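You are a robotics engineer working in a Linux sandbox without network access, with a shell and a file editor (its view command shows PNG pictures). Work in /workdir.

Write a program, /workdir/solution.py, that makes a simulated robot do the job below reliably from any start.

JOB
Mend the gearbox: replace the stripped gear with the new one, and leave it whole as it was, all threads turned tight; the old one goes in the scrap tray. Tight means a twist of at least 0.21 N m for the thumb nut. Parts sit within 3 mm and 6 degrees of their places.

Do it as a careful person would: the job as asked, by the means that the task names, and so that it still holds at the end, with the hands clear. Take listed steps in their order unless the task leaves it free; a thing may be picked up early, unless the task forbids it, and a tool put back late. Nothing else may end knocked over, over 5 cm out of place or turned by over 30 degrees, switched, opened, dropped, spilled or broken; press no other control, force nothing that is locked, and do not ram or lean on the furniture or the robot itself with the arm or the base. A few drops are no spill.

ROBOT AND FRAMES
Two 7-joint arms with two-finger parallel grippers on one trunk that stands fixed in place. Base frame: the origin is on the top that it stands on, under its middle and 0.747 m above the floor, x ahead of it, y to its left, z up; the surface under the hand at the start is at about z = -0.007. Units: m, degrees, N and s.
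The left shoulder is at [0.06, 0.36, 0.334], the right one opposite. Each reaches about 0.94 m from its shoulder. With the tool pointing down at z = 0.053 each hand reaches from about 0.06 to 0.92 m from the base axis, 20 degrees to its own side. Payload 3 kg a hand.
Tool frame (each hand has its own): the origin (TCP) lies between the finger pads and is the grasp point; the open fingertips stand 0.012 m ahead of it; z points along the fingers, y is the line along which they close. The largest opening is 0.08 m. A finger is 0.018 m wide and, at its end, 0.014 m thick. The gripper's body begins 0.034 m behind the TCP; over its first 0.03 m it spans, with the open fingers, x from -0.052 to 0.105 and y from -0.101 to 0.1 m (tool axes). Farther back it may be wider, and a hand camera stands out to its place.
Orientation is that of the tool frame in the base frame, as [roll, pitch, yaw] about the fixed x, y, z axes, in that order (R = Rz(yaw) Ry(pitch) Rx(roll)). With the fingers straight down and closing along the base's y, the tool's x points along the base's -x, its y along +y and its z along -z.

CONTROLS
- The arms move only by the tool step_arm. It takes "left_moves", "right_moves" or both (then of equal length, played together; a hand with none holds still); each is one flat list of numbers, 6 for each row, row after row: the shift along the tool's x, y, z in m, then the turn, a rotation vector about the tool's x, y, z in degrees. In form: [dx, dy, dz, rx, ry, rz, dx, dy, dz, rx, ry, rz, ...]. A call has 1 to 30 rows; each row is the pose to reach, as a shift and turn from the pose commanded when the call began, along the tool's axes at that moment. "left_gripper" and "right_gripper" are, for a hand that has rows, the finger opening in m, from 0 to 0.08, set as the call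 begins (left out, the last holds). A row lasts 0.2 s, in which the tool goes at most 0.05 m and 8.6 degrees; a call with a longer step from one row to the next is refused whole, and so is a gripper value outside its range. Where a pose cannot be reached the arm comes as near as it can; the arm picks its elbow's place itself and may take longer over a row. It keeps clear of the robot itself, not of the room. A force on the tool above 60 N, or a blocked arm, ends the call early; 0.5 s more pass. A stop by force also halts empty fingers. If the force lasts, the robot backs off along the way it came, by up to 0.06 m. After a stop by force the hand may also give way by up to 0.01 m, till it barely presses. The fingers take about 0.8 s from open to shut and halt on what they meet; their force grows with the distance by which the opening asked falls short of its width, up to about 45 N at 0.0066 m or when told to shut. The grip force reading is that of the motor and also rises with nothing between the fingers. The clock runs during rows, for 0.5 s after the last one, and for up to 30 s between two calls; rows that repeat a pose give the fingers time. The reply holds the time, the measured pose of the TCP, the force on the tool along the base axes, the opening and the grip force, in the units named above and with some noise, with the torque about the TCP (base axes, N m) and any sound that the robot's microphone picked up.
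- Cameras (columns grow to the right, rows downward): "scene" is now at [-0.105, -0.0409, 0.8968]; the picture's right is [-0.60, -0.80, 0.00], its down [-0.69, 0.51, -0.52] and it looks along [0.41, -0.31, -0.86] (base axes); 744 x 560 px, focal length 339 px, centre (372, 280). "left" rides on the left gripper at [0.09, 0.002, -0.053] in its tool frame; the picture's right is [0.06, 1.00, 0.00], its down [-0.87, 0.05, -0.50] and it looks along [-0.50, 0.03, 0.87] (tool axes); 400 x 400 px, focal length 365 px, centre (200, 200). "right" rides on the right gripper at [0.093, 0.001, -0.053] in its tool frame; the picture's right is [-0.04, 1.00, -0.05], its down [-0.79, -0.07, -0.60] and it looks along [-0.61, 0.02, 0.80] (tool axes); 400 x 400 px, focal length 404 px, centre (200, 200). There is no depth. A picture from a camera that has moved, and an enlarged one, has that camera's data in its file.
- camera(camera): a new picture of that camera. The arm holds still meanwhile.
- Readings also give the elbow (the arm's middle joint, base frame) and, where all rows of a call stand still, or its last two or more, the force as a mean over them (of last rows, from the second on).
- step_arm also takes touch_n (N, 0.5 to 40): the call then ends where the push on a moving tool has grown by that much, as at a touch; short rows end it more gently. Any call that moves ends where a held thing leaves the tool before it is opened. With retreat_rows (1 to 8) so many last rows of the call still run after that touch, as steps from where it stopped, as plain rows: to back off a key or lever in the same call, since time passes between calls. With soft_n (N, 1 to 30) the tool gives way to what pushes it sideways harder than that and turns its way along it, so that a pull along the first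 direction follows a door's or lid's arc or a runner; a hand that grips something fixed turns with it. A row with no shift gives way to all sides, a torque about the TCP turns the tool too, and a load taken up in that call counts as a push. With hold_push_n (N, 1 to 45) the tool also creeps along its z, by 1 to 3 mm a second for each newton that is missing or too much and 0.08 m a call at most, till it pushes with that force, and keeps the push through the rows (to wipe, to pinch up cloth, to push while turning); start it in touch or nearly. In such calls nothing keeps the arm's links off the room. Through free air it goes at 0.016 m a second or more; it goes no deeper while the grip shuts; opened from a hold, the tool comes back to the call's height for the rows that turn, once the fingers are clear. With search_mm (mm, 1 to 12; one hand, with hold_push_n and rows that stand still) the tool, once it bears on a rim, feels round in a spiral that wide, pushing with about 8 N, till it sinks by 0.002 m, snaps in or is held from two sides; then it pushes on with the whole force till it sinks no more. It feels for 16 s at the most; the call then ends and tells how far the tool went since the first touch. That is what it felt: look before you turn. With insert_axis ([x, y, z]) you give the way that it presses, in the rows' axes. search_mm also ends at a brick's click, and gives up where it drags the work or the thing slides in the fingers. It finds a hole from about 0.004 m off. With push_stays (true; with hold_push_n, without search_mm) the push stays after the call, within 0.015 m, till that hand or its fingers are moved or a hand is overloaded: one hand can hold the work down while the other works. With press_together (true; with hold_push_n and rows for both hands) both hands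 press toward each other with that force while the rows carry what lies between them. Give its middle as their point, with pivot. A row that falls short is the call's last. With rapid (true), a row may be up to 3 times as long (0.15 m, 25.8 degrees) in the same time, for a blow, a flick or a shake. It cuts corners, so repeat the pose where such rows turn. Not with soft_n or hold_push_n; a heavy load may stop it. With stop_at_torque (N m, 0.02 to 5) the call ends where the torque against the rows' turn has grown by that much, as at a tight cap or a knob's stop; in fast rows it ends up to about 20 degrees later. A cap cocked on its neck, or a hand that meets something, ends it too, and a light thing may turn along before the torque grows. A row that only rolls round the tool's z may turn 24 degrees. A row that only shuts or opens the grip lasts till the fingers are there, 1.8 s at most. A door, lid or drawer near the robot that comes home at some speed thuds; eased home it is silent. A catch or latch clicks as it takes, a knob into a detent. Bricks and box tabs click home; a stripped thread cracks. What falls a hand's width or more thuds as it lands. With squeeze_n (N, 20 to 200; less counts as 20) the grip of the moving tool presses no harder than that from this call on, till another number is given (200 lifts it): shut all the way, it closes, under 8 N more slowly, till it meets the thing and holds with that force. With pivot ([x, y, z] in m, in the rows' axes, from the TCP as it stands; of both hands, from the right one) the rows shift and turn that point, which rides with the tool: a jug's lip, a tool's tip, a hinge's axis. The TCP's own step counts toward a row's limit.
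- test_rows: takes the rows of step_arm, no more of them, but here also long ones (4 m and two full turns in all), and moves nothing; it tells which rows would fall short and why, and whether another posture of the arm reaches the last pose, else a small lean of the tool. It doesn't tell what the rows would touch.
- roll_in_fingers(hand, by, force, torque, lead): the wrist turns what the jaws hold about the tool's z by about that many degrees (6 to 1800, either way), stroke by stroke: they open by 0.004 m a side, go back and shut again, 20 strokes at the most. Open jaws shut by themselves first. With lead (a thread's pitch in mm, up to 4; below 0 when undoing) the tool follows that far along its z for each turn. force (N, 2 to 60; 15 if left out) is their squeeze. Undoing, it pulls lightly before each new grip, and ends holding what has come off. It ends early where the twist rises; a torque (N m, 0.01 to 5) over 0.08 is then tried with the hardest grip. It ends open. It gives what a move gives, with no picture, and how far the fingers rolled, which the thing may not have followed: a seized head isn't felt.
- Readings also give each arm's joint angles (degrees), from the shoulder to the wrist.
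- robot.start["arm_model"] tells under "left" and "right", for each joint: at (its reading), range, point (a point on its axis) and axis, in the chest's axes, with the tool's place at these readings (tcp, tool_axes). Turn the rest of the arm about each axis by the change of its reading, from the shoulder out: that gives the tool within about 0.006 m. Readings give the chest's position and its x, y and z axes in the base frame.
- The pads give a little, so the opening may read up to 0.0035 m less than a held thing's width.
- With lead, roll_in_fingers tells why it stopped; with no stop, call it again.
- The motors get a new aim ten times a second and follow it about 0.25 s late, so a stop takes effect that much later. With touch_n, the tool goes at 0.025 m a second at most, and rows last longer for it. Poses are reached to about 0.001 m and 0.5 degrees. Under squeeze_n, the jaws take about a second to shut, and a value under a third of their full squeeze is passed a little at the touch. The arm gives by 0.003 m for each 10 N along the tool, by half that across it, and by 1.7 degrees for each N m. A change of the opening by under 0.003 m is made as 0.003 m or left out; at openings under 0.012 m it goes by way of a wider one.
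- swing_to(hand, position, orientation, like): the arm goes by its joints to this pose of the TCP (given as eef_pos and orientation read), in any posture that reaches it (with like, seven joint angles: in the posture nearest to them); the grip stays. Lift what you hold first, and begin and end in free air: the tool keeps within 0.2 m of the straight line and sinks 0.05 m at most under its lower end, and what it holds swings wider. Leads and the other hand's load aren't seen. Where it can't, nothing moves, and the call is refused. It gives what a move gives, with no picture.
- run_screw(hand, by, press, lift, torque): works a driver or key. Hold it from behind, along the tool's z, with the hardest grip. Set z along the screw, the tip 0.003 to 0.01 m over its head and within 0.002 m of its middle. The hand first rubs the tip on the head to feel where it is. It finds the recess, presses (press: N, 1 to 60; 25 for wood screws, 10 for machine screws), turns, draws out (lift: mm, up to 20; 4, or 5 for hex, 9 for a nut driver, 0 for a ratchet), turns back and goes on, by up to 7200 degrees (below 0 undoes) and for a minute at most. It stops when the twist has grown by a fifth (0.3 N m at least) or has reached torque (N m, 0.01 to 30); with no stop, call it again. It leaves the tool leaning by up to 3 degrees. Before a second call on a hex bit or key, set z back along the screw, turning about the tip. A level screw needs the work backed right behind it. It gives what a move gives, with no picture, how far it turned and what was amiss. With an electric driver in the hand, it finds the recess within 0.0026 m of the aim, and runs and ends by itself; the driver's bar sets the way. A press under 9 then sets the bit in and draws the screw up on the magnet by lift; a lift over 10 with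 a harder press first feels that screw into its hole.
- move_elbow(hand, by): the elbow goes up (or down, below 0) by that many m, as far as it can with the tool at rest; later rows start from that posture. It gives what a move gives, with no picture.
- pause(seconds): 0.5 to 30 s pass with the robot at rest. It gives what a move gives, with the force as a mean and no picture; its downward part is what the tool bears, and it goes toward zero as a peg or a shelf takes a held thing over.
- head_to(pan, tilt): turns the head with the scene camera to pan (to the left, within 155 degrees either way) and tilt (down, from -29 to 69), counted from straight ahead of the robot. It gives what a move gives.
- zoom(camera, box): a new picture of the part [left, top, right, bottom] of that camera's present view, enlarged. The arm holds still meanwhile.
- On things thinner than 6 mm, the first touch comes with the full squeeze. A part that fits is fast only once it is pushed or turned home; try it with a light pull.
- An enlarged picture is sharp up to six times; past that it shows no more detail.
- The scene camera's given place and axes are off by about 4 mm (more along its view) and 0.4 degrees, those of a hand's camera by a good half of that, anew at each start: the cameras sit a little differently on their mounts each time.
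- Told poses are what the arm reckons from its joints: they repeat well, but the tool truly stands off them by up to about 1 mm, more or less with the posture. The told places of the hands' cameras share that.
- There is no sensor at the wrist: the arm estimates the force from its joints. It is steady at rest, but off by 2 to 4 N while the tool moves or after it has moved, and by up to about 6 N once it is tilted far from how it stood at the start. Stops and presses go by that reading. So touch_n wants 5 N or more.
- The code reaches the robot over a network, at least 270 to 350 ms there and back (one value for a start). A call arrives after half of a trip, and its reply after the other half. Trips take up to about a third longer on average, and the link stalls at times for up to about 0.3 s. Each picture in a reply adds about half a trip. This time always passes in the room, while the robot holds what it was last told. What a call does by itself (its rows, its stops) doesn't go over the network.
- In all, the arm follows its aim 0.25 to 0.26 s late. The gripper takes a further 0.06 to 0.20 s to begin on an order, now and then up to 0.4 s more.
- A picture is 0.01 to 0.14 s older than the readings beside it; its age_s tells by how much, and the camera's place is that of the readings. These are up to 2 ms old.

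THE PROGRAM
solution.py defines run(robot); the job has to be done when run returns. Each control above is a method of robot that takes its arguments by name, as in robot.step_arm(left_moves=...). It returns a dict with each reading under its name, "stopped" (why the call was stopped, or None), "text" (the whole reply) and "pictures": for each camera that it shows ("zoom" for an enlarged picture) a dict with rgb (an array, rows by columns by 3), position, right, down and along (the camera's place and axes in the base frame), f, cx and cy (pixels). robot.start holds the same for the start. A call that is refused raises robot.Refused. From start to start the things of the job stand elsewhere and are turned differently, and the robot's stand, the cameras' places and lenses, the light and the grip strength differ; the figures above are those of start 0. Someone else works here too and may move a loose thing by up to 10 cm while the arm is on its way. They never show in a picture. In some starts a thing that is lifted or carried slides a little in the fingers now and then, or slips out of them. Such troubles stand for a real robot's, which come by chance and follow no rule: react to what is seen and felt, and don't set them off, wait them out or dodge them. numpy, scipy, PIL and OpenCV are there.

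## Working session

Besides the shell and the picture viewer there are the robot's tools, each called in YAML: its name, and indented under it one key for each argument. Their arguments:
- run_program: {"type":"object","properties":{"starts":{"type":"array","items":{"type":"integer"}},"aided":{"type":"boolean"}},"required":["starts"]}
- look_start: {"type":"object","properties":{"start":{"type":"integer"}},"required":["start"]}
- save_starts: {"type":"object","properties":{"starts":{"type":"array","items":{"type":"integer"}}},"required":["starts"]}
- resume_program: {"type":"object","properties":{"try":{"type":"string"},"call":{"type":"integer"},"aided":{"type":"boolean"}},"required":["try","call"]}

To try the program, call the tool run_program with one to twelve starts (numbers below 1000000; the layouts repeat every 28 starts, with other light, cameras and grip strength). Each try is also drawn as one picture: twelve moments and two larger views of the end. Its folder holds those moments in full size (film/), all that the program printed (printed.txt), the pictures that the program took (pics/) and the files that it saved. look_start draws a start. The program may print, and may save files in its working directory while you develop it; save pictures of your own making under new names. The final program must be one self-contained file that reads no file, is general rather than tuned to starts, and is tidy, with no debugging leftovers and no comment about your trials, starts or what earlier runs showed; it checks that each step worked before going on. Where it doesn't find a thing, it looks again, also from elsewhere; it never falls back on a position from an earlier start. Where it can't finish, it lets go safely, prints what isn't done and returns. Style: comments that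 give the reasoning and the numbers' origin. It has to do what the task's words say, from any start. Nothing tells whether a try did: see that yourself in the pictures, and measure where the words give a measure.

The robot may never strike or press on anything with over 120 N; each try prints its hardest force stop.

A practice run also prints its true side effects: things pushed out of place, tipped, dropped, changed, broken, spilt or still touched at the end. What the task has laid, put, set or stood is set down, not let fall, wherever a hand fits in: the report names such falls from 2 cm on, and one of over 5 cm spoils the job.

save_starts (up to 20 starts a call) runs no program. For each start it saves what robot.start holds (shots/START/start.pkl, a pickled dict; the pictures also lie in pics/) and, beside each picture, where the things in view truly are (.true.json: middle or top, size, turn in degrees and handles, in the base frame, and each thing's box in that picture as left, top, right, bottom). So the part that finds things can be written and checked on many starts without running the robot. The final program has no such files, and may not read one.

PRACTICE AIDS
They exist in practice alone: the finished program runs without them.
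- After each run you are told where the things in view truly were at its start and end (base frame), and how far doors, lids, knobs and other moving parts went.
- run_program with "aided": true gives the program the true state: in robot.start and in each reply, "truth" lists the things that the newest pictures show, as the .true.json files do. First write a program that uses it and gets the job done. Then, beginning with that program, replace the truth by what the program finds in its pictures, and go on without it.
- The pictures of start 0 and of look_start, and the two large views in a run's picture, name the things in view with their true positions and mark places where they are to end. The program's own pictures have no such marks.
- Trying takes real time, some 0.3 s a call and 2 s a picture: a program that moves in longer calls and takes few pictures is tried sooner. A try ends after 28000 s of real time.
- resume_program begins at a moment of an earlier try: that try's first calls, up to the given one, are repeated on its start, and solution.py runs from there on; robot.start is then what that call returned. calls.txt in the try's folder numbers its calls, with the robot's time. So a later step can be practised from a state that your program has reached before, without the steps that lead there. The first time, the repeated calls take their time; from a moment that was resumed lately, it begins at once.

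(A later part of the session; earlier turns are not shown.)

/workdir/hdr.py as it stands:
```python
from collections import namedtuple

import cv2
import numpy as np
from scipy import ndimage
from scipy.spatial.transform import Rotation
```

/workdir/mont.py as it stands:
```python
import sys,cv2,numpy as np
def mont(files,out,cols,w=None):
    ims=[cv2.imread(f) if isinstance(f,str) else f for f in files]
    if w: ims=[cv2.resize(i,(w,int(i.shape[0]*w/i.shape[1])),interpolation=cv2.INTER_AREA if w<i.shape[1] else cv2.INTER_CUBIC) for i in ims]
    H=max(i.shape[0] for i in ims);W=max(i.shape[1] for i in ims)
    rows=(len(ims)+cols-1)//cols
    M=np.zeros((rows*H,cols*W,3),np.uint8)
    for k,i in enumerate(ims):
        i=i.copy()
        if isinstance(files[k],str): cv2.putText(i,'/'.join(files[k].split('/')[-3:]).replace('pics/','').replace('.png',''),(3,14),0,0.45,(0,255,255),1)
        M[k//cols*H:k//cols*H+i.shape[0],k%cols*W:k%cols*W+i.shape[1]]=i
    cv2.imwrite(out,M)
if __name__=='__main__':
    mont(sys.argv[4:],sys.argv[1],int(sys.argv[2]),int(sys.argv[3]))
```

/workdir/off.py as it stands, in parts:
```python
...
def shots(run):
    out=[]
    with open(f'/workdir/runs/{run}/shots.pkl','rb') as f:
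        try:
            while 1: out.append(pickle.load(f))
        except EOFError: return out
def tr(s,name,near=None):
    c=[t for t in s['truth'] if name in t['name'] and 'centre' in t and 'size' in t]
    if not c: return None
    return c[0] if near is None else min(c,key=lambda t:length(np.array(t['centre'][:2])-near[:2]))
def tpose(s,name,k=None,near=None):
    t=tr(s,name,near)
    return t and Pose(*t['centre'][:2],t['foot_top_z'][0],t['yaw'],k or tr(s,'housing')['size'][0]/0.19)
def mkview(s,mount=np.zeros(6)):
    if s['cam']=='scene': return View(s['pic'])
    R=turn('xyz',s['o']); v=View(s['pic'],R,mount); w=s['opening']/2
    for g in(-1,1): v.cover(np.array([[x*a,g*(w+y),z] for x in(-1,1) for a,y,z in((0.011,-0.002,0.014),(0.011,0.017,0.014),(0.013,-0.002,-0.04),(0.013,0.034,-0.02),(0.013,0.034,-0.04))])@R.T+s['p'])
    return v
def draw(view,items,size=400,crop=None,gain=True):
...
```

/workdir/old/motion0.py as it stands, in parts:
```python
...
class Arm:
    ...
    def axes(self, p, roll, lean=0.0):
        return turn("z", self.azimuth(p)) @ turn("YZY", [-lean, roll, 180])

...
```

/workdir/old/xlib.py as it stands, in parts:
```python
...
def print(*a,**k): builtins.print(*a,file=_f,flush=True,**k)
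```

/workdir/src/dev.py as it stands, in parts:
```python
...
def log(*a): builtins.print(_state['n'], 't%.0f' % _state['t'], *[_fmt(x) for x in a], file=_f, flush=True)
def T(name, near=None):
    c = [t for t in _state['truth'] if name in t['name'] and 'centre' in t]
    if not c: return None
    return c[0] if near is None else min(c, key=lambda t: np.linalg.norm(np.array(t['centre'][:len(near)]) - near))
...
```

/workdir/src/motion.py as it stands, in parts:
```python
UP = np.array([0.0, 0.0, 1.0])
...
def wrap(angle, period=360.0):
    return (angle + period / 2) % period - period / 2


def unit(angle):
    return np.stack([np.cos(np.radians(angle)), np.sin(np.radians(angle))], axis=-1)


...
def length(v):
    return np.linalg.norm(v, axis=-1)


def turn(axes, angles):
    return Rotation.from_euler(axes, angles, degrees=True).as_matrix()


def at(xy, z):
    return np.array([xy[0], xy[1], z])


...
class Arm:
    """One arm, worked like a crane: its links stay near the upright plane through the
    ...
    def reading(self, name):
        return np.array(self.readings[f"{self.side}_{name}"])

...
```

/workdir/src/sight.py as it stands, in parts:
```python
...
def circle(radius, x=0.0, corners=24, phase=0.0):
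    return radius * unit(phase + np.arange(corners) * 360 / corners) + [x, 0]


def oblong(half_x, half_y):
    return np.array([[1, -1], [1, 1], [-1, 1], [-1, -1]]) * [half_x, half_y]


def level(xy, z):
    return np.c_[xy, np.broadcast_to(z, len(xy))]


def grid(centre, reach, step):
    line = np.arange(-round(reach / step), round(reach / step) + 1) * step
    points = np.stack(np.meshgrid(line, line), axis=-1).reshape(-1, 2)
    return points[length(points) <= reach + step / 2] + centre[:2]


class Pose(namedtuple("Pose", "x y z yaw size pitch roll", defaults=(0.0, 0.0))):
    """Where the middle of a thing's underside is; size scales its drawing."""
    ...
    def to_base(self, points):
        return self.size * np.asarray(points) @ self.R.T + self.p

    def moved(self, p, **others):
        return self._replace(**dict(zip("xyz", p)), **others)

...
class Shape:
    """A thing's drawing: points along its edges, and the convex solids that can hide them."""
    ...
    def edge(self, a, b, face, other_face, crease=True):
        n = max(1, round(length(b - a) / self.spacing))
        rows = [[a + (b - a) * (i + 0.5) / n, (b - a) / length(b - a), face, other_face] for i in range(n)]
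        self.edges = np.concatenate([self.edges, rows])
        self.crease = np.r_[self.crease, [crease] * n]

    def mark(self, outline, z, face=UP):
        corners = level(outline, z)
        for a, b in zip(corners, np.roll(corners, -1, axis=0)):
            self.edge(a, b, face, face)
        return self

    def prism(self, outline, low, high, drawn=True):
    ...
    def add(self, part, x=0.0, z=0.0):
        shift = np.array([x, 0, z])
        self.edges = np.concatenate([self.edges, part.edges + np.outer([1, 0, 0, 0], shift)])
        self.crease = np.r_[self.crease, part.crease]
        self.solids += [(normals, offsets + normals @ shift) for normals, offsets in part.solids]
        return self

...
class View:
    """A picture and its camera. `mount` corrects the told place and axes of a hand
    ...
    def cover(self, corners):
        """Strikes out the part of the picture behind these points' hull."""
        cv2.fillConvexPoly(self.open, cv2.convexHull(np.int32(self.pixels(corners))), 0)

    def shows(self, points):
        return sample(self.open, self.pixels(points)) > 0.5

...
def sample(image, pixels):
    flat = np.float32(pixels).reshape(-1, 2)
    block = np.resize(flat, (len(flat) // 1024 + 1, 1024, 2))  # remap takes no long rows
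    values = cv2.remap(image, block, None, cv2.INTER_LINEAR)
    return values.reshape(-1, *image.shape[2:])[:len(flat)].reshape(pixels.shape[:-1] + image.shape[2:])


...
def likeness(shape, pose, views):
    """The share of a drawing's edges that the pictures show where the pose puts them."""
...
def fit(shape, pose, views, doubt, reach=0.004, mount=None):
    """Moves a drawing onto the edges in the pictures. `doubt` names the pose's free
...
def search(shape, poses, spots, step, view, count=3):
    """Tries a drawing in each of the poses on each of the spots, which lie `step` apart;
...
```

View /workdir/v/a.png

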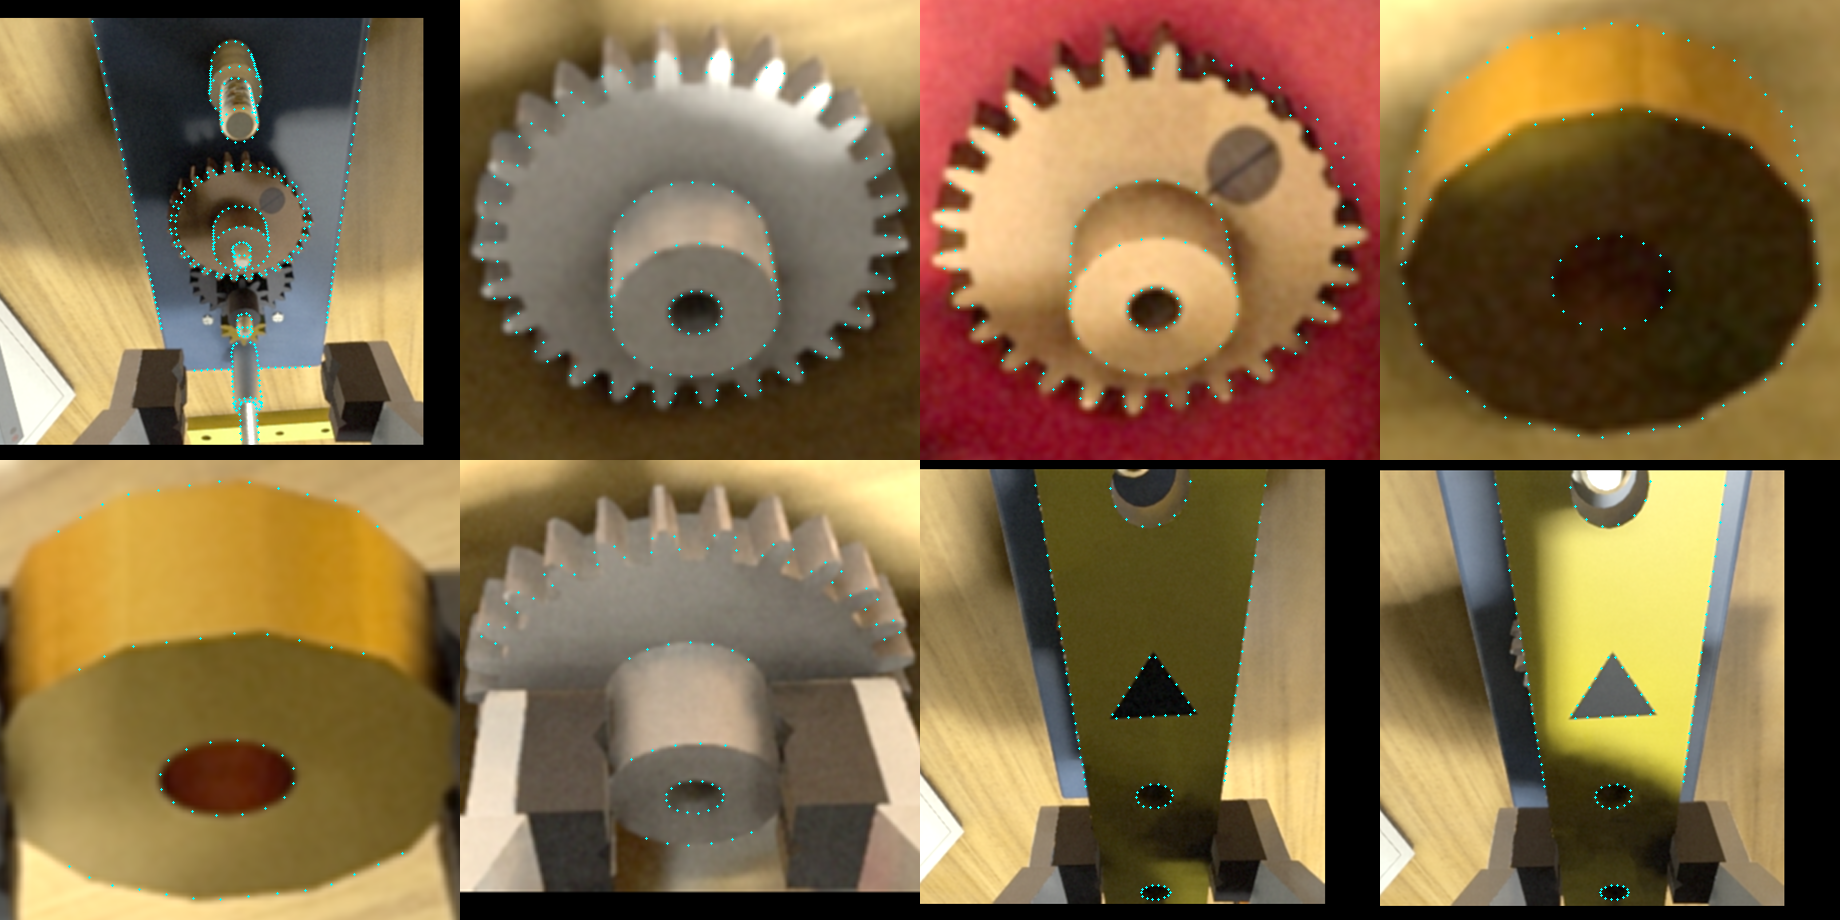

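```bash
cd /workdir && cat > src/parts.py <<'E'


# ---------------------------------------------------------------- the parts
# Drawings of the middle size, in metres, with heights from each thing's underside and
# x toward the big gear. The pictures give each thing's size as a factor on these.

STUD_X, STUD_TOP = 0.076, 0.094
SHAFT_X, SHAFT_TOP, STEP_X = 0.0213, 0.076, -0.0152
HOUSING_TOP, GEAR_SEAT, BRIDGE_SEAT, NUT_SEAT = 0.035, 0.0453, 0.068, 0.080
TOOTH = 360 / 26
TRAY_FLOOR = 0.004


def draw_housing():
    shape = Shape(0.004).prism(oblong(0.0942, 0.044), 0, HOUSING_TOP)
    for x in (-STUD_X, STUD_X):
        shape.prism(circle(0.007, x, 16), HOUSING_TOP, BRIDGE_SEAT)
        shape.prism(circle(0.004, x, 12), BRIDGE_SEAT, STUD_TOP - 0.002)  # less the pointed ends
    shape.prism(circle(0.008, SHAFT_X, 16), HOUSING_TOP, GEAR_SEAT)
    for x in (SHAFT_X, STEP_X):
        shape.prism(circle(0.003, x, 10), GEAR_SEAT, SHAFT_TOP - 0.003)
    for radius, top in ((0.0235, 0.045), (0.011, 0.056), (0.006, 0.066)):  # the black step gear
        shape.prism(circle(radius, STEP_X, 10), HOUSING_TOP, top, drawn=False)
    return shape


def draw_bridge():
    shape = Shape(0.003).prism(oblong(0.09, 0.013), 0, 0.012)
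    for x, radius in ((-STUD_X, 0.0047), (STUD_X, 0.0047), (SHAFT_X, 0.0036), (STEP_X, 0.0036)):
        shape.mark(circle(radius, x, 14), 0.012)
    return shape.mark(np.array([[0.0418, -0.007], [0.054, 0], [0.0418, 0.007]]), 0.012)


def draw_gear():
    shape = Shape().prism(circle(0.0236, 0, 26), 0, 0.009, drawn=False).prism(circle(0.01), 0.009, 0.022)
    shape.mark(circle(0.0032, 0, 16), 0.022).mark(circle(0.0032, 0, 16), 0, -UP)
    for angle in (np.arange(26) + 0.5) * TOOTH:
        R = turn("z", angle)
        for side, z, face in ((1, 0.009, UP), (-1, 0.009, UP), (1, 0, -UP), (-1, 0, -UP)):
            shape.edge(R @ [0.0236, side * 0.0017, z], R @ [0.0274, side * 0.0009, z], face, face)
    return shape


def draw_nut():
    shape = Shape().prism(circle(0.015, 0, 12), 0.005, 0.016).prism(circle(0.009, 0, 16), 0, 0.005)
    return shape.mark(circle(0.0043, 0, 16), 0.016).mark(circle(0.0043, 0, 16), 0, -UP)


def draw_leaflet():
    """A board that leans back, along x, from its lower edge."""
    shape = Shape(0.01)
    corners = np.array([[0, -1, 0], [0, 1, 0], [1, 1, 1], [1, -1, 1]]) * LEAFLET_CORNER
    for a, b in zip(corners, np.roll(corners, -1, axis=0)):
        shape.edge(a, b, UP, UP)
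    return shape


LEAFLET_CORNER = np.array([0.09, 0.21, 0.265])
HOUSING, BRIDGE, GEAR, NUT, LEAFLET = draw_housing(), draw_bridge(), draw_gear(), draw_nut(), draw_leaflet()
TRAY = Shape(0.004).prism(oblong(0.055, 0.055), 0, 0.027)
WHOLE = (Shape().add(HOUSING).prism(circle(0.027, SHAFT_X, 12), GEAR_SEAT, GEAR_SEAT + 0.009, drawn=False)
         .add(BRIDGE, 0, BRIDGE_SEAT).add(NUT, STUD_X, NUT_SEAT).add(NUT, -STUD_X, NUT_SEAT))
E
cat >> off.py <<'E'
RUNS=[r.split('/')[-1] for r in sorted(glob.glob('/workdir/runs/01[345]_*'))]
E
cat > t.py <<'E'
from off import *
import off
data=[]
for r in RUNS:
    S=shots(r)[:8]; t=tr(S[-1],'gearbox leaflet'); y=t['yaw']+90; k=t['size'][0]/0.42
    data.append((r,[mkview(s) for s in S[:4]],Pose(*(t['centre'][:2]-t['size'][1]/2*unit(y)),t['foot_top_z'][0],y,k),t))
for d in(0.09,0.11,0.13,0.14,0.15,0.16,0.17):
  for h in(0.255,0.265):
    off.LEAFLET_CORNER[:]=[d,0.21,h]; L=draw_leaflet(); o=[]
    for r,V,p,t in data[::2]:
        q=fit(L,p,V[:1],dict(x=.01,y=.01,yaw=2),0.02); o.append([likeness(L,q,V[:1]),(q.xy-p.xy)@unit(p.yaw)])
    print(d,h,np.median(o,axis=0))
print(np.array([np.array(t['size'])/t['size'][0] for *_,t in data[:4]]))
E
python3 t.py
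```

```text
0.09 0.255 [ 0.4154 -0.001 ]
0.09 0.265 [ 0.3949 -0.001 ]
0.11 0.255 [ 0.4885 -0.0009]
0.11 0.265 [ 0.4646 -0.001 ]
0.13 0.255 [ 0.5313 -0.001 ]
0.13 0.265 [ 0.4932 -0.0009]
0.14 0.255 [ 0.5977 -0.0009]
0.14 0.265 [0.5903 0.0004]
0.15 0.255 [ 0.5957 -0.0012]
0.15 0.265 [ 0.7823 -0.0017]
0.16 0.255 [ 0.7497 -0.0017]
0.16 0.265 [ 0.5204 -0.0018]
0.17 0.255 [ 0.491  -0.0019]
0.17 0.265 [ 0.5152 -0.001 ]
[[1.     0.4593 0.6312]
 [1.     0.4576 0.632 ]
 [1.     0.4596 0.6328]
 [1.     0.4586 0.6309]]
```

```bash
cd /workdir && sed -i 's/LEAFLET_CORNER = np.array(\[0.09, 0.21, 0.265\])/LEAFLET_CORNER = np.array([0.152, 0.21, 0.264])/' src/parts.py && cat > src/table.py <<'E'


# ---------------------------------------------------------------- the table

BALL = Rotation.create_group("I").apply([0.6, 0.0, 0.8])


def cover_arm(view, arm):
    """Strikes an arm out of a picture of the scene: it is as white as paper."""
    bar = 0.075 * at(unit(arm.sense * arm.reading("joint angles")[0] + 90), 0)
    elbow, wrist = arm.reading("elbow"), arm.wrist(arm.p, arm.R)
    for a, b, radius in ((at(arm.shoulder, 0) - [0.05, 0, 0], arm.shoulder, 0.075),
                         (arm.shoulder - bar, arm.shoulder + bar, 0.065),
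                         (arm.shoulder, elbow, 0.09), (elbow, wrist, 0.11), (wrist, arm.p + 0.07 * UP, 0.11)):
        view.cover(np.r_[a + radius * BALL, b + radius * BALL])


def cover_fingers(view, arm):
    for side in (-1, 1):
        corners = [[x * half, side * (arm.opening / 2 + y), z] for x in (-1, 1) for half, y, z in (
            (0.011, -0.002, 0.014), (0.011, 0.017, 0.014), (0.013, -0.002, -0.04),
            (0.013, 0.034, -0.02), (0.013, 0.034, -0.04))]
        view.cover(corners @ arm.R.T + arm.p)


class Table:
    """Where the top has been seen bare, and the leaflets that stand on it."""

    CELL = 0.005
    CORNER = np.array([-0.2, -1.1])

    def __init__(self):
        self.z = -0.005  # the middle of its range, until the gearbox is measured
        self.cells = np.stack(np.mgrid[:230, :440], axis=-1) * self.CELL + self.CORNER
        self.bare = np.zeros(self.cells.shape[:2], bool)
        self.leaflets = []

    def colours(self, view):
        """Sorts pixels by how their tint differs from the wood's in the same picture,
        which takes out the camera's cast and most of the light."""
        red, green, blue = np.log(cv2.GaussianBlur(view.rgb, (0, 0), 0.8) + 4).transpose(2, 0, 1)
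        tints = np.dstack([red - blue, red - green, green])
        x, y = self.cells.transpose(2, 0, 1)
        points = level(self.cells[self.bare if self.bare.any() else (x > 0) & (x < 0.45) & (abs(y) < 0.3)], self.z)
        points = points[view.shows(points)]
        if len(points) < 50:
            return None
        wood = np.median(sample(tints, view.pixels(points)), axis=0)
        warmth, light = tints[..., 0] / wood[0], green - wood[2]
        redness = tints[..., 1] - wood[1] * np.clip(warmth, 0.6, 1.2)
        kinds = dict(wood=(warmth > 0.62) & (warmth < 1.6) & (abs(redness) < 0.13) & (light > -1.2),
                     pale=(warmth < 0.62) & (warmth > -0.2) & (light > -1.2) & (abs(tints[..., 1]) < 0.3),
                     paper=(warmth < 0.62) & (light > -0.3) & (abs(tints[..., 1]) < 0.3),
                     slate=(warmth < 0.4) & (light < 0.1),
                     yellow=(green - blue > 0.5) & (tints[..., 1] > -0.1),
                     red=tints[..., 1] > wood[1] + 0.22)
        return {name: np.float32(mask) * view.open for name, mask in kinds.items()}

    def note(self, view):
        """Adds the wood that this view shows to what is known to be bare."""
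        kinds = self.colours(view)
        if kinds:
            pixels = view.pixels(level(self.cells.reshape(-1, 2), self.z))
            wood = sample(kinds["wood"], pixels).reshape(self.bare.shape) > 0.5
            self.bare |= ndimage.binary_opening(wood, np.ones((3, 3)))

    def find_leaflets(self, view):
        """A leaflet has paper along the inside of its outline and none outside."""
        kinds = self.colours(view)
        paper = cv2.GaussianBlur(2 * kinds["paper"] - view.open, (0, 0), 1.5)
        spots = self.cells[::2, ::2].reshape(-1, 2)
        spots = spots[(share(kinds["paper"], view, spots, 0.02, self.z) > 0.2) | ~view.shows(level(spots, self.z))]
        spots = spots[(spots[:, 0] > 0.15) & (length(spots) < 0.95)]
        middle = LEAFLET_CORNER * [0.5, 0, 0.5]
        rim = LEAFLET.edges[::3, 0] - middle
        guesses = []
        for yaw in range(-90, 180, 4):
            facing = spots[(spots - view.eye[:2]) @ unit(yaw) > -0.1]
            for size in (0.94, 1.0, 1.06) if len(facing) else ():
                pose = Pose(0, 0, self.z, yaw, size)
                inside, outside = [sample(paper, view.pixels(pose.to_base(middle + rim * scale) + level(facing, 0)[:, None]))
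                                   for scale in (0.93, 1.08)]
                scores = np.mean(np.minimum(inside, -outside) + inside, axis=1)
                guesses += [(scores[i], pose.moved(facing[i])) for i in np.argsort(-scores)[:4] if scores[i] > 0.1]
        for _, guess in sorted(guesses, reverse=True)[:150]:
            if all(length(guess.to_base(middle) - known.to_base(middle)) > 0.3 for known in self.leaflets):
                pose = fit(LEAFLET, guess, [view], dict(x=0.02, y=0.02, yaw=4, size=0.04), 0.02)
                if likeness(LEAFLET, pose, [view]) > 0.45:
                    self.leaflets.append(pose)

    def cover_leaflets(self, view):
        """Gearboxes are printed on them."""
        for pose in self.leaflets:
            corners = pose.to_base(LEAFLET.edges[:, 0])
            ahead = corners[(corners - view.eye) @ view.axes[2] > 0.02]
            if len(ahead):
                view.cover(ahead)


def share(mask, view, spots, radius, z):
    """How much of a ring round each spot has this colour."""
    return sample(mask, view.pixels(level(spots, z)[:, None] + level(circle(radius, 0, 12), 0))).mean(axis=1)
E
cat >> off.py <<'E'
class _R: pass
def arms(s):
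    r=_R(); r.start=_START; return {h:Arm(r,h,s['readings']) for h in('left','right')}
_START=pickle.load(open('/workdir/shots/24/start.pkl','rb'))
def mkview(s,mount=np.zeros(6)):
    A=arms(s)
    if s['cam']=='scene':
        v=View(s['pic'])
        for a in A.values(): cover_arm(v,a)
    else: v=View(s['pic'],A[s['cam']].R,mount); cover_fingers(v,A[s['cam']])
    return v
E
cat > t.py <<'E'
from off import *
ims=[]
for r in RUNS:
    S=[s for s in shots(r) if s['tag'] in('survey','sweep')]; V=[mkview(s) for s in S]; T=Table(); t0=time.time(); T.find_leaflets(V[0]); t0=time.time()-t0
    for v in V: T.cover_leaflets(v); T.note(v)
    t=tr(S[-1],'gearbox leaflet'); y=t['yaw']+90; c=t['centre'][:2]-t['size'][1]/2*unit(y)
    print(r[9:],len(T.leaflets),'%.0f'%(1000*min([length(p.xy-c) for p in T.leaflets]+[9])),end=' | ')
    im=np.uint8(np.dstack([T.bare*200]*3))
    for p in T.leaflets:
        for q in p.to_base(LEAFLET.edges[:,0]): cv2.circle(im,tuple(int(v) for v in((q[:2]-T.CORNER)/T.CELL)[::-1]),0,(0,0,255))
    im=im[::-1,::-1][30:,25:-15].copy(); cv2.putText(im,r[9:],(5,20),0,0.7,(0,255,255),2); ims.append(im)
print(t0); mont(ims,'v/a.png',5)
E
python3 t.py
```

```text
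12 2 10 | 18 2 3 | 2 1 46 | 25 2 16 | 28 2 8 | 29 2 2 | 30 1 28 | 31 2 2 | 32 2 6 | 33 2 5 | 34 1 3 | 35 2 14 | 36 2 20 | 37 2 4 | 38 2 4 | 41 2 1 | 42 2 10 | 43 2 4 | 45 2 7 | 46 2 7 | 48 2 15 | 49 2 13 | 51 2 7 | 52 1 2 | 53 2 14 | 54 1 872 | 55 2 7 | 3.584399461746216
```

View /workdir/v/a.png

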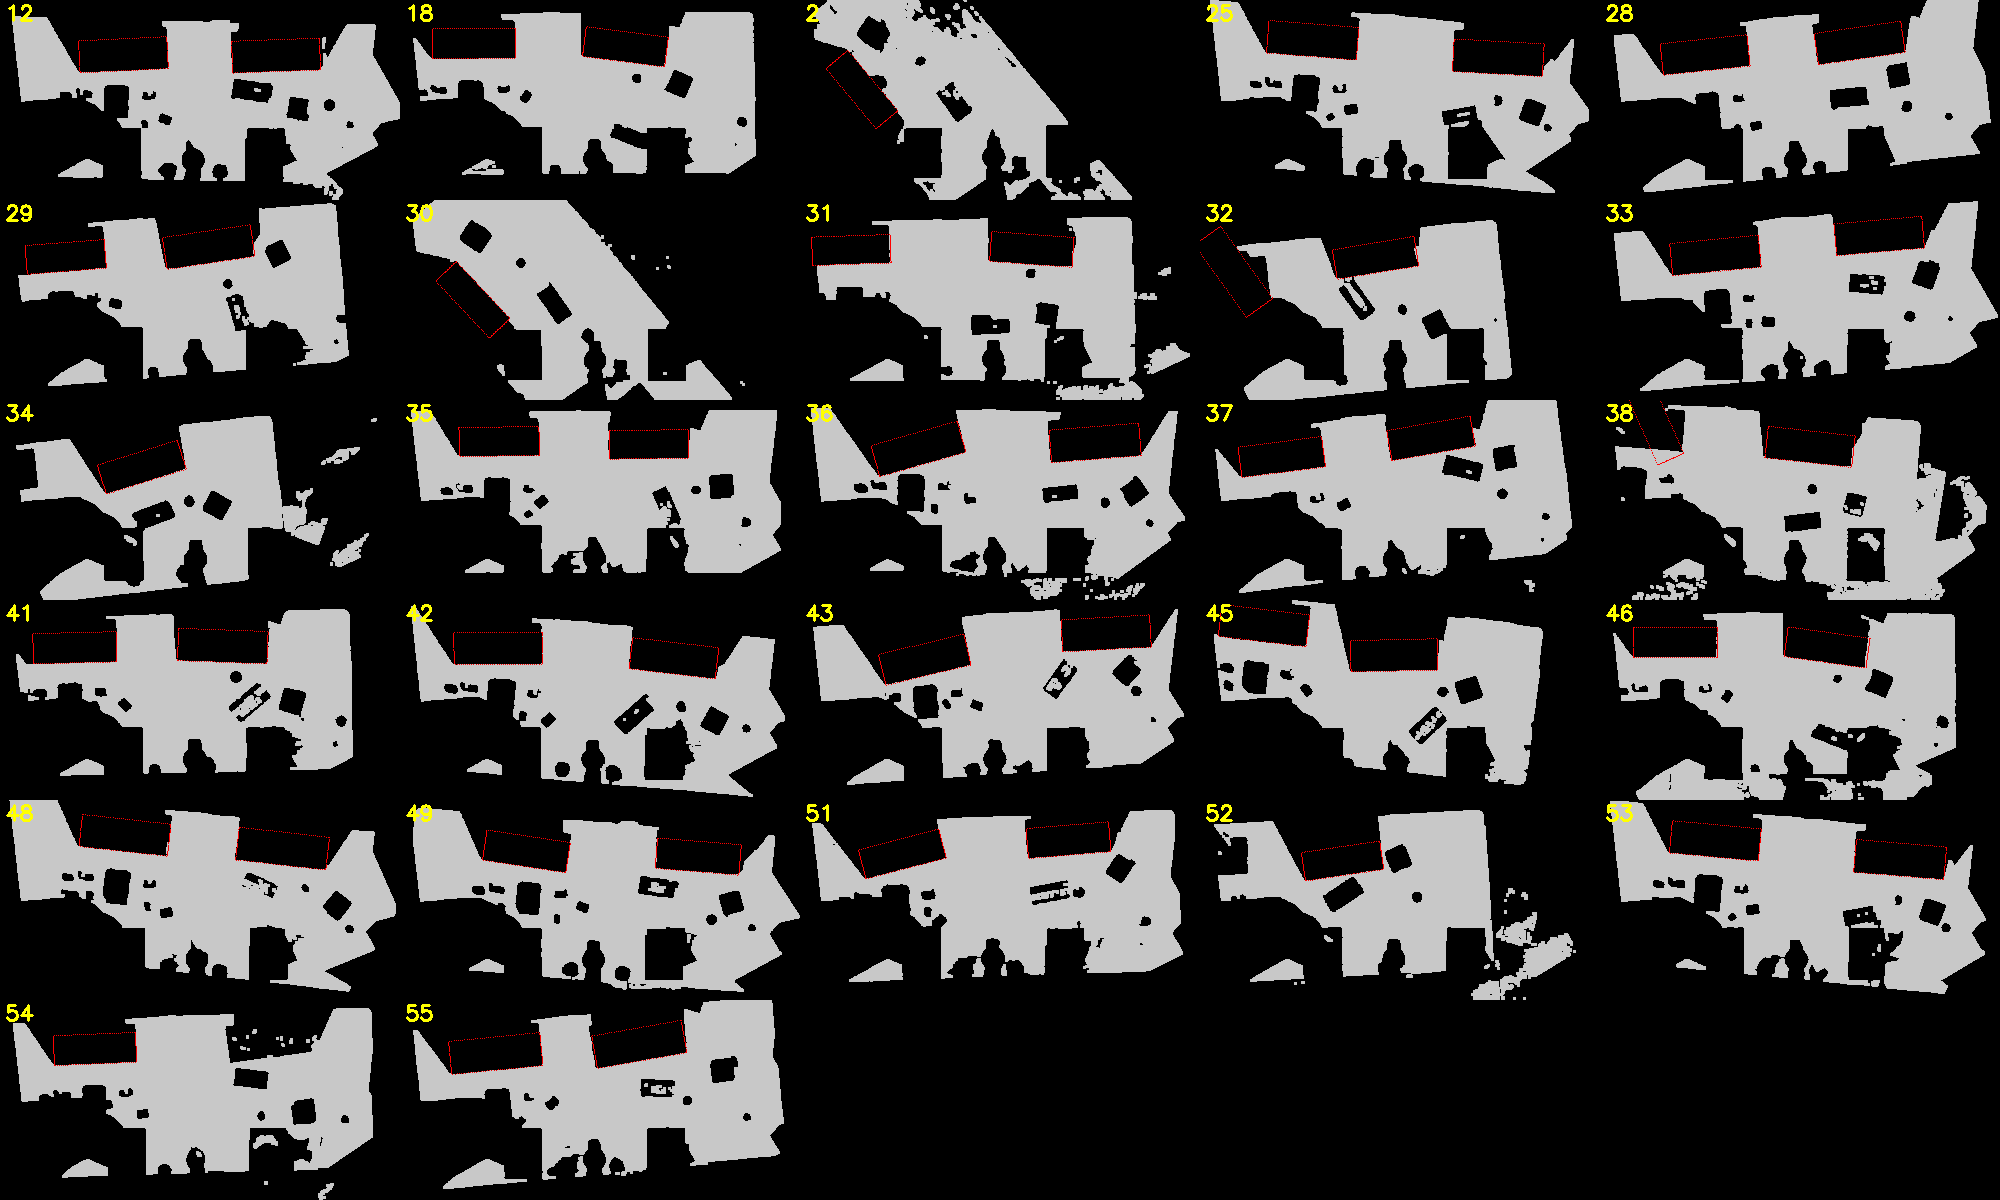

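```bash
cd /workdir && python3 - <<'E'
s=open('src/table.py').read()
s=s.replace("paper=(warmth < 0.62) & (light > -0.3) & (abs(tints[..., 1]) < 0.3),","paper=((warmth < 0.7) & (abs(tints[..., 1]) < 0.35)) * np.clip(2 + 2 * light, 0, 1),")
s=s.replace("wood[1] + 0.22","wood[1] + 0.15")
s+='''

def doubts(shift, yaw, **others):
    return dict(x=shift, y=shift, yaw=yaw, **others)


def best_fit(shape, guesses, views, doubt, reach=0.004):
    """Fits from each guess; gives the best likeness and its pose."""
    poses = [fit(shape, guess, views, doubt, reach) for guess in guesses]
    return max(((likeness(shape, pose, views), pose) for pose in poses), default=(0.0, None))


def turned(pose, angles):
    return [pose._replace(yaw=pose.yaw + angle) for angle in angles]


def spot_things(table, view):
    """The likeliest gearbox, new gear and tray in a view of the table, with their likeness.
    Colour only picks the spots worth trying; the edges decide."""
    kinds = table.colours(view)
    if not kinds:
        return {}
    z = table.z
    spots = grid(np.array([0.3, 0]), 1.0, 0.004)
    spots = spots[view.shows(level(spots, z)) & (spots[:, 0] > -0.1)]
    slate = share(kinds["slate"], view, spots, 0.037, z + HOUSING_TOP)
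    yellow = share(kinds["yellow"], view, spots, 0.008, z + NUT_SEAT)
    pale = share(kinds["pale"], view, spots, 0.018, z + 0.009) - share(kinds["pale"], view, spots, 0.04, z)
    red = share(kinds["red"], view, spots, 0.042, z + 0.015)
    found = {}
    for name, shape, likely, yaws, twins in (
            ("gearbox", WHOLE, (slate > 0.3) & (yellow > 0.8), range(0, 180, 4), (0, 180)),
            ("new gear", GEAR, pale > 0.4, (0,), (0, TOOTH / 3, -TOOTH / 3)),
            ("tray", TRAY, red > 0.7, range(0, 90, 6), (0,))):
        poses = [Pose(0, 0, z, yaw, size) for yaw in yaws for size in (0.94, 1.0, 1.06)]
        guesses = [twin for _, pose in search(shape, poses, spots[likely], 0.004, view) for twin in turned(pose, twins)]
        found[name] = best_fit(shape, guesses, [view], doubts(0.005, 5, size=0.04))
    return found
'''
open('src/table.py','w').write(s)
E
cat > t.py <<'E'
from off import *
from multiprocessing import Pool
cv2.setNumThreads(1)
def one(r):
    S=[s for s in shots(r) if s['tag'] in('survey','sweep','tile')]; V=[mkview(s) for s in S]; T=Table(); T.find_leaflets(V[0]); t0=time.time()
    for v in V: T.cover_leaflets(v); T.note(v)
    F=[spot_things(T,v) for v in V[1:]]; o=r[9:]+' L%d '%len(T.leaflets)
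    for n,tn in(('gearbox','housing'),('new gear','new gear'),('tray','scrap')):
        t=tpose(S[-1],tn); c=[(f[n][0],length(f[n][1].xy-t.xy)<0.025,f[n][1]) for f in F if n in f and f[n][1]]; b=max(c)
        o+='| '+','.join('%.0f'%(100*a) for a,g,_ in c if g)+' F%.0f '%(100*max([a for a,g,_ in c if not g]+[0]))+('FLIP' if n=='gearbox' and abs(wrap(b[2].yaw-t.yaw))>10 else '')
    return o+'%.0fs'%(time.time()-t0)
print('\n'.join(Pool(2).map(one,RUNS)))
E
python3 t.py
```

```text
multiprocessing.pool.RemoteTraceback: 
"""
Traceback (most recent call last):
  File "/workdir/t.py", line 9, in one
    t=tpose(S[-1],tn); c=[(f[n][0],length(f[n][1].xy-t.xy)<0.025,f[n][1]) for f in F if n in f and f[n][1]]; b=max(c)
                                                     ^^^^
AttributeError: 'NoneType' object has no attribute 'xy'
"""

The above exception was the direct cause of the following exception:

Traceback (most recent call last):
  File "/workdir/t.py", line 12, in <module>
    print('\n'.join(Pool(2).map(one,RUNS)))
                    ~~~~~~~~~~~^^^^^^^^^^
AttributeError: 'NoneType' object has no attribute 'xy'
```

```bash
cd /workdir && python3 - <<'E'
s=open('off.py').read()
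s=s.replace("    t=tr(s,name,near)\n","    t=tr(s,name,near)\n    if not t and name=='scrap': t=[dict(centre=t['top'],foot_top_z=[t['top'][2]-0.004],yaw=t['yaw']) for t in s['truth'] if 'scrap' in t['name']][0]\n")
open('off.py','w').write(s)
E
python3 t.py 2>&1 | tail -28
```

```text
multiprocessing.pool.RemoteTraceback: 
"""
Traceback (most recent call last):
  File "/workdir/t.py", line 9, in one
    t=tpose(S[-1],tn); c=[(f[n][0],length(f[n][1].xy-t.xy)<0.025,f[n][1]) for f in F if n in f and f[n][1]]; b=max(c)
                                                                                                               ~~~^^^
ValueError: max() iterable argument is empty
"""

The above exception was the direct cause of the following exception:

Traceback (most recent call last):
  File "/workdir/t.py", line 12, in <module>
    print('\n'.join(Pool(2).map(one,RUNS)))
                    ~~~~~~~~~~~^^^^^^^^^^
ValueError: max() iterable argument is empty
```

```bash
cd /workdir && sed -i 's/b=max(c)/b=max(c,default=(0,0,t))/' t.py; python3 t.py 2>&1 | tail -27
```

```text
12 L2 | 56,59 F17 |  F16 | 64,39 F0 4s
18 L2 | 75 F0 | 58,61 F12 | 79,48 F25 2s
2 L1 | 61,57 F0 |  F13 |  F0 5s
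25 L2 |  F31 | 45 F14 | 81 F0 3s
28 L2 | 68,65,53,61 F17 |  F17 | 53,55,75 F0 13s
29 L2 | 70,70,64 F16 | 60,49 F19 | 59,41,67 F0 15s
30 L1 | 60,49,59 F14 | 64,57 F13 | 66 F0 7s
31 L2 | 75 F34 | 68,69 F19 | 52,55,61,53 F0 5s
32 L2 | 64,64 F17 | 71,52 F16 | 43,74,53,67 F0 17s
33 L2 | 62,63,68,66 F23 | 41 F15 | 66,67,54 F0 16s
34 L1 | 65,65 F14 | 68 F14 | 67,69 F51 8s
35 L2 | 66,66,61,53,32 F14 | 55 F16 | 58,62,58 F0 12s
36 L2 | 66,66,55,62 F21 | 51,52 F19 | 70,61 F0 13s
37 L2 | 60,60,67,66 F0 | 60,66 F18 | 51,52,31,55 F0 7s
38 L2 | 72,51 F13 |  F20 | 62,63,52,61,67 F0 5s
41 L2 | 56,57,54,63 F16 | 30 F16 | 57,64,59,24 F0 13s
42 L2 | 55,60,61 F15 | 81,85,77,63,73 F18 | 73,63 F9 8s
43 L2 | 62,62,57,61 F18 | 62 F20 | 54,53,50 F0 16s
45 L2 | 64,50 F32 | 65 F18 | 52,51,45,64,57 F0 14s
46 L2 | 49,69 F34 |  F17 | 64,60,78 F20 5s
48 L2 | 66,66,55,57 F17 | 67 F18 | 63 F0 15s
49 L2 | 70,70,66,62 F17 | 60 F16 | 56,43 F0 11s
51 L2 | 68,68,65,66 F24 | 67,68,60 F15 | 62,60,63 F0 16s
52 L1 | 71,71 F0 | 64,28 F17 | 59,42 F69 6s
53 L2 | 64,67,54,58 F35 | 26 F19 | 80,59 F0 12s
54 L2 | 64,62,59,60 F0 | 77,83 F18 | 63,49 F0 8s
55 L2 | 62,62,63,63 F31 |  F20 | 56,67,65 F0 14s
```

```bash
cd /workdir && python3 - <<'E'
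s=open('src/table.py').read()
a=s.index("    for name, shape, likely, yaws, twins in (")
s=s[:a]+'''    finer = (spots[pale > 0.4][:, None] + grid(np.zeros(2), 0.00133, 0.00133)).reshape(-1, 2)  # for the teeth
    for name, shape, likely, step, yaws, twins in (
            ("gearbox", WHOLE, spots[(slate > 0.3) & (yellow > 0.8)], 0.004, range(0, 180, 4), (0, 180)),
            ("new gear", GEAR, finer, 0.0015, np.arange(4) * TOOTH / 4, (0,)),
            ("tray", TRAY, spots[red > 0.7], 0.004, range(0, 90, 6), (0,))):
        poses = [Pose(0, 0, z, yaw, size) for yaw in yaws for size in (0.94, 1.0, 1.06)]
        guesses = [twin for _, pose in search(shape, poses, likely, step, view) for twin in turned(pose, twins)]
        found[name] = best_fit(shape, guesses, [view], doubts(0.005, 5, size=0.04), step)
    return found
'''
open('src/table.py','w').write(s)
E
python3 t.py 2>&1 | tail -27 | cut -d'|' -f3 | tr '\n' '|'; cat > t2.py <<'E'
from off import *
ims=[]
for r in('014_start34','015_start52'):
    S=[s for s in shots(r) if s['tag'] in('survey','sweep','tile')]; V=[mkview(s) for s in S]; T=Table(); T.find_leaflets(V[0])
    for v in V: T.cover_leaflets(v); T.note(v)
    for v in V[1:]:
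        f=spot_things(T,v)
        if f and f['tray'][0]>0.4: ims.append(draw(v,[(TRAY,f['tray'][1])],260,2,False)); print(r,np.array(f['tray'][1])[:5])
mont(ims,'v/a.png',6)
E
python3 t2.py
```

```text
 52 F16 | 60,62 F11 | 40 F13 | 45 F12 | 43 F16 | 62,62,47,53 F18 | 64,57,52 F17 | 68,69,43 F21 | 71,52 F16 | 55,56 F20 | 68 F15 | 63 F17 | 50,52 F19 | 48,66,66 F19 | 55 F20 | 58,48,49 F16 | 81,84,77,63,73 F18 | 62,53 F19 | 65,64 F18 | 50,51,39,45 F19 | 68 F18 | 59 F17 | 68,68,61,50,44 F20 | 64,38 F18 | 71 F18 | 83,83 F23 | 55,56,46 F18 |014_start34 [ 0.4846 -0.4632 -0.005   6.3218  0.9937]
014_start34 [ 0.2685 -0.1163 -0.005  60.8936  0.9943]
014_start34 [ 0.5699 -0.4567 -0.005   6.0136  1.0622]
014_start34 [ 0.2687 -0.113  -0.005  60.4654  0.9629]
015_start52 [ 0.5721 -0.5103 -0.005   2.8273  1.0636]
015_start52 [ 0.493  -0.02   -0.005  22.5566  0.9113]
015_start52 [ 0.6089 -0.5101 -0.005   3.3884  0.9432]
015_start52 [ 0.5012 -0.0114 -0.005  22.849   1.0598]
```

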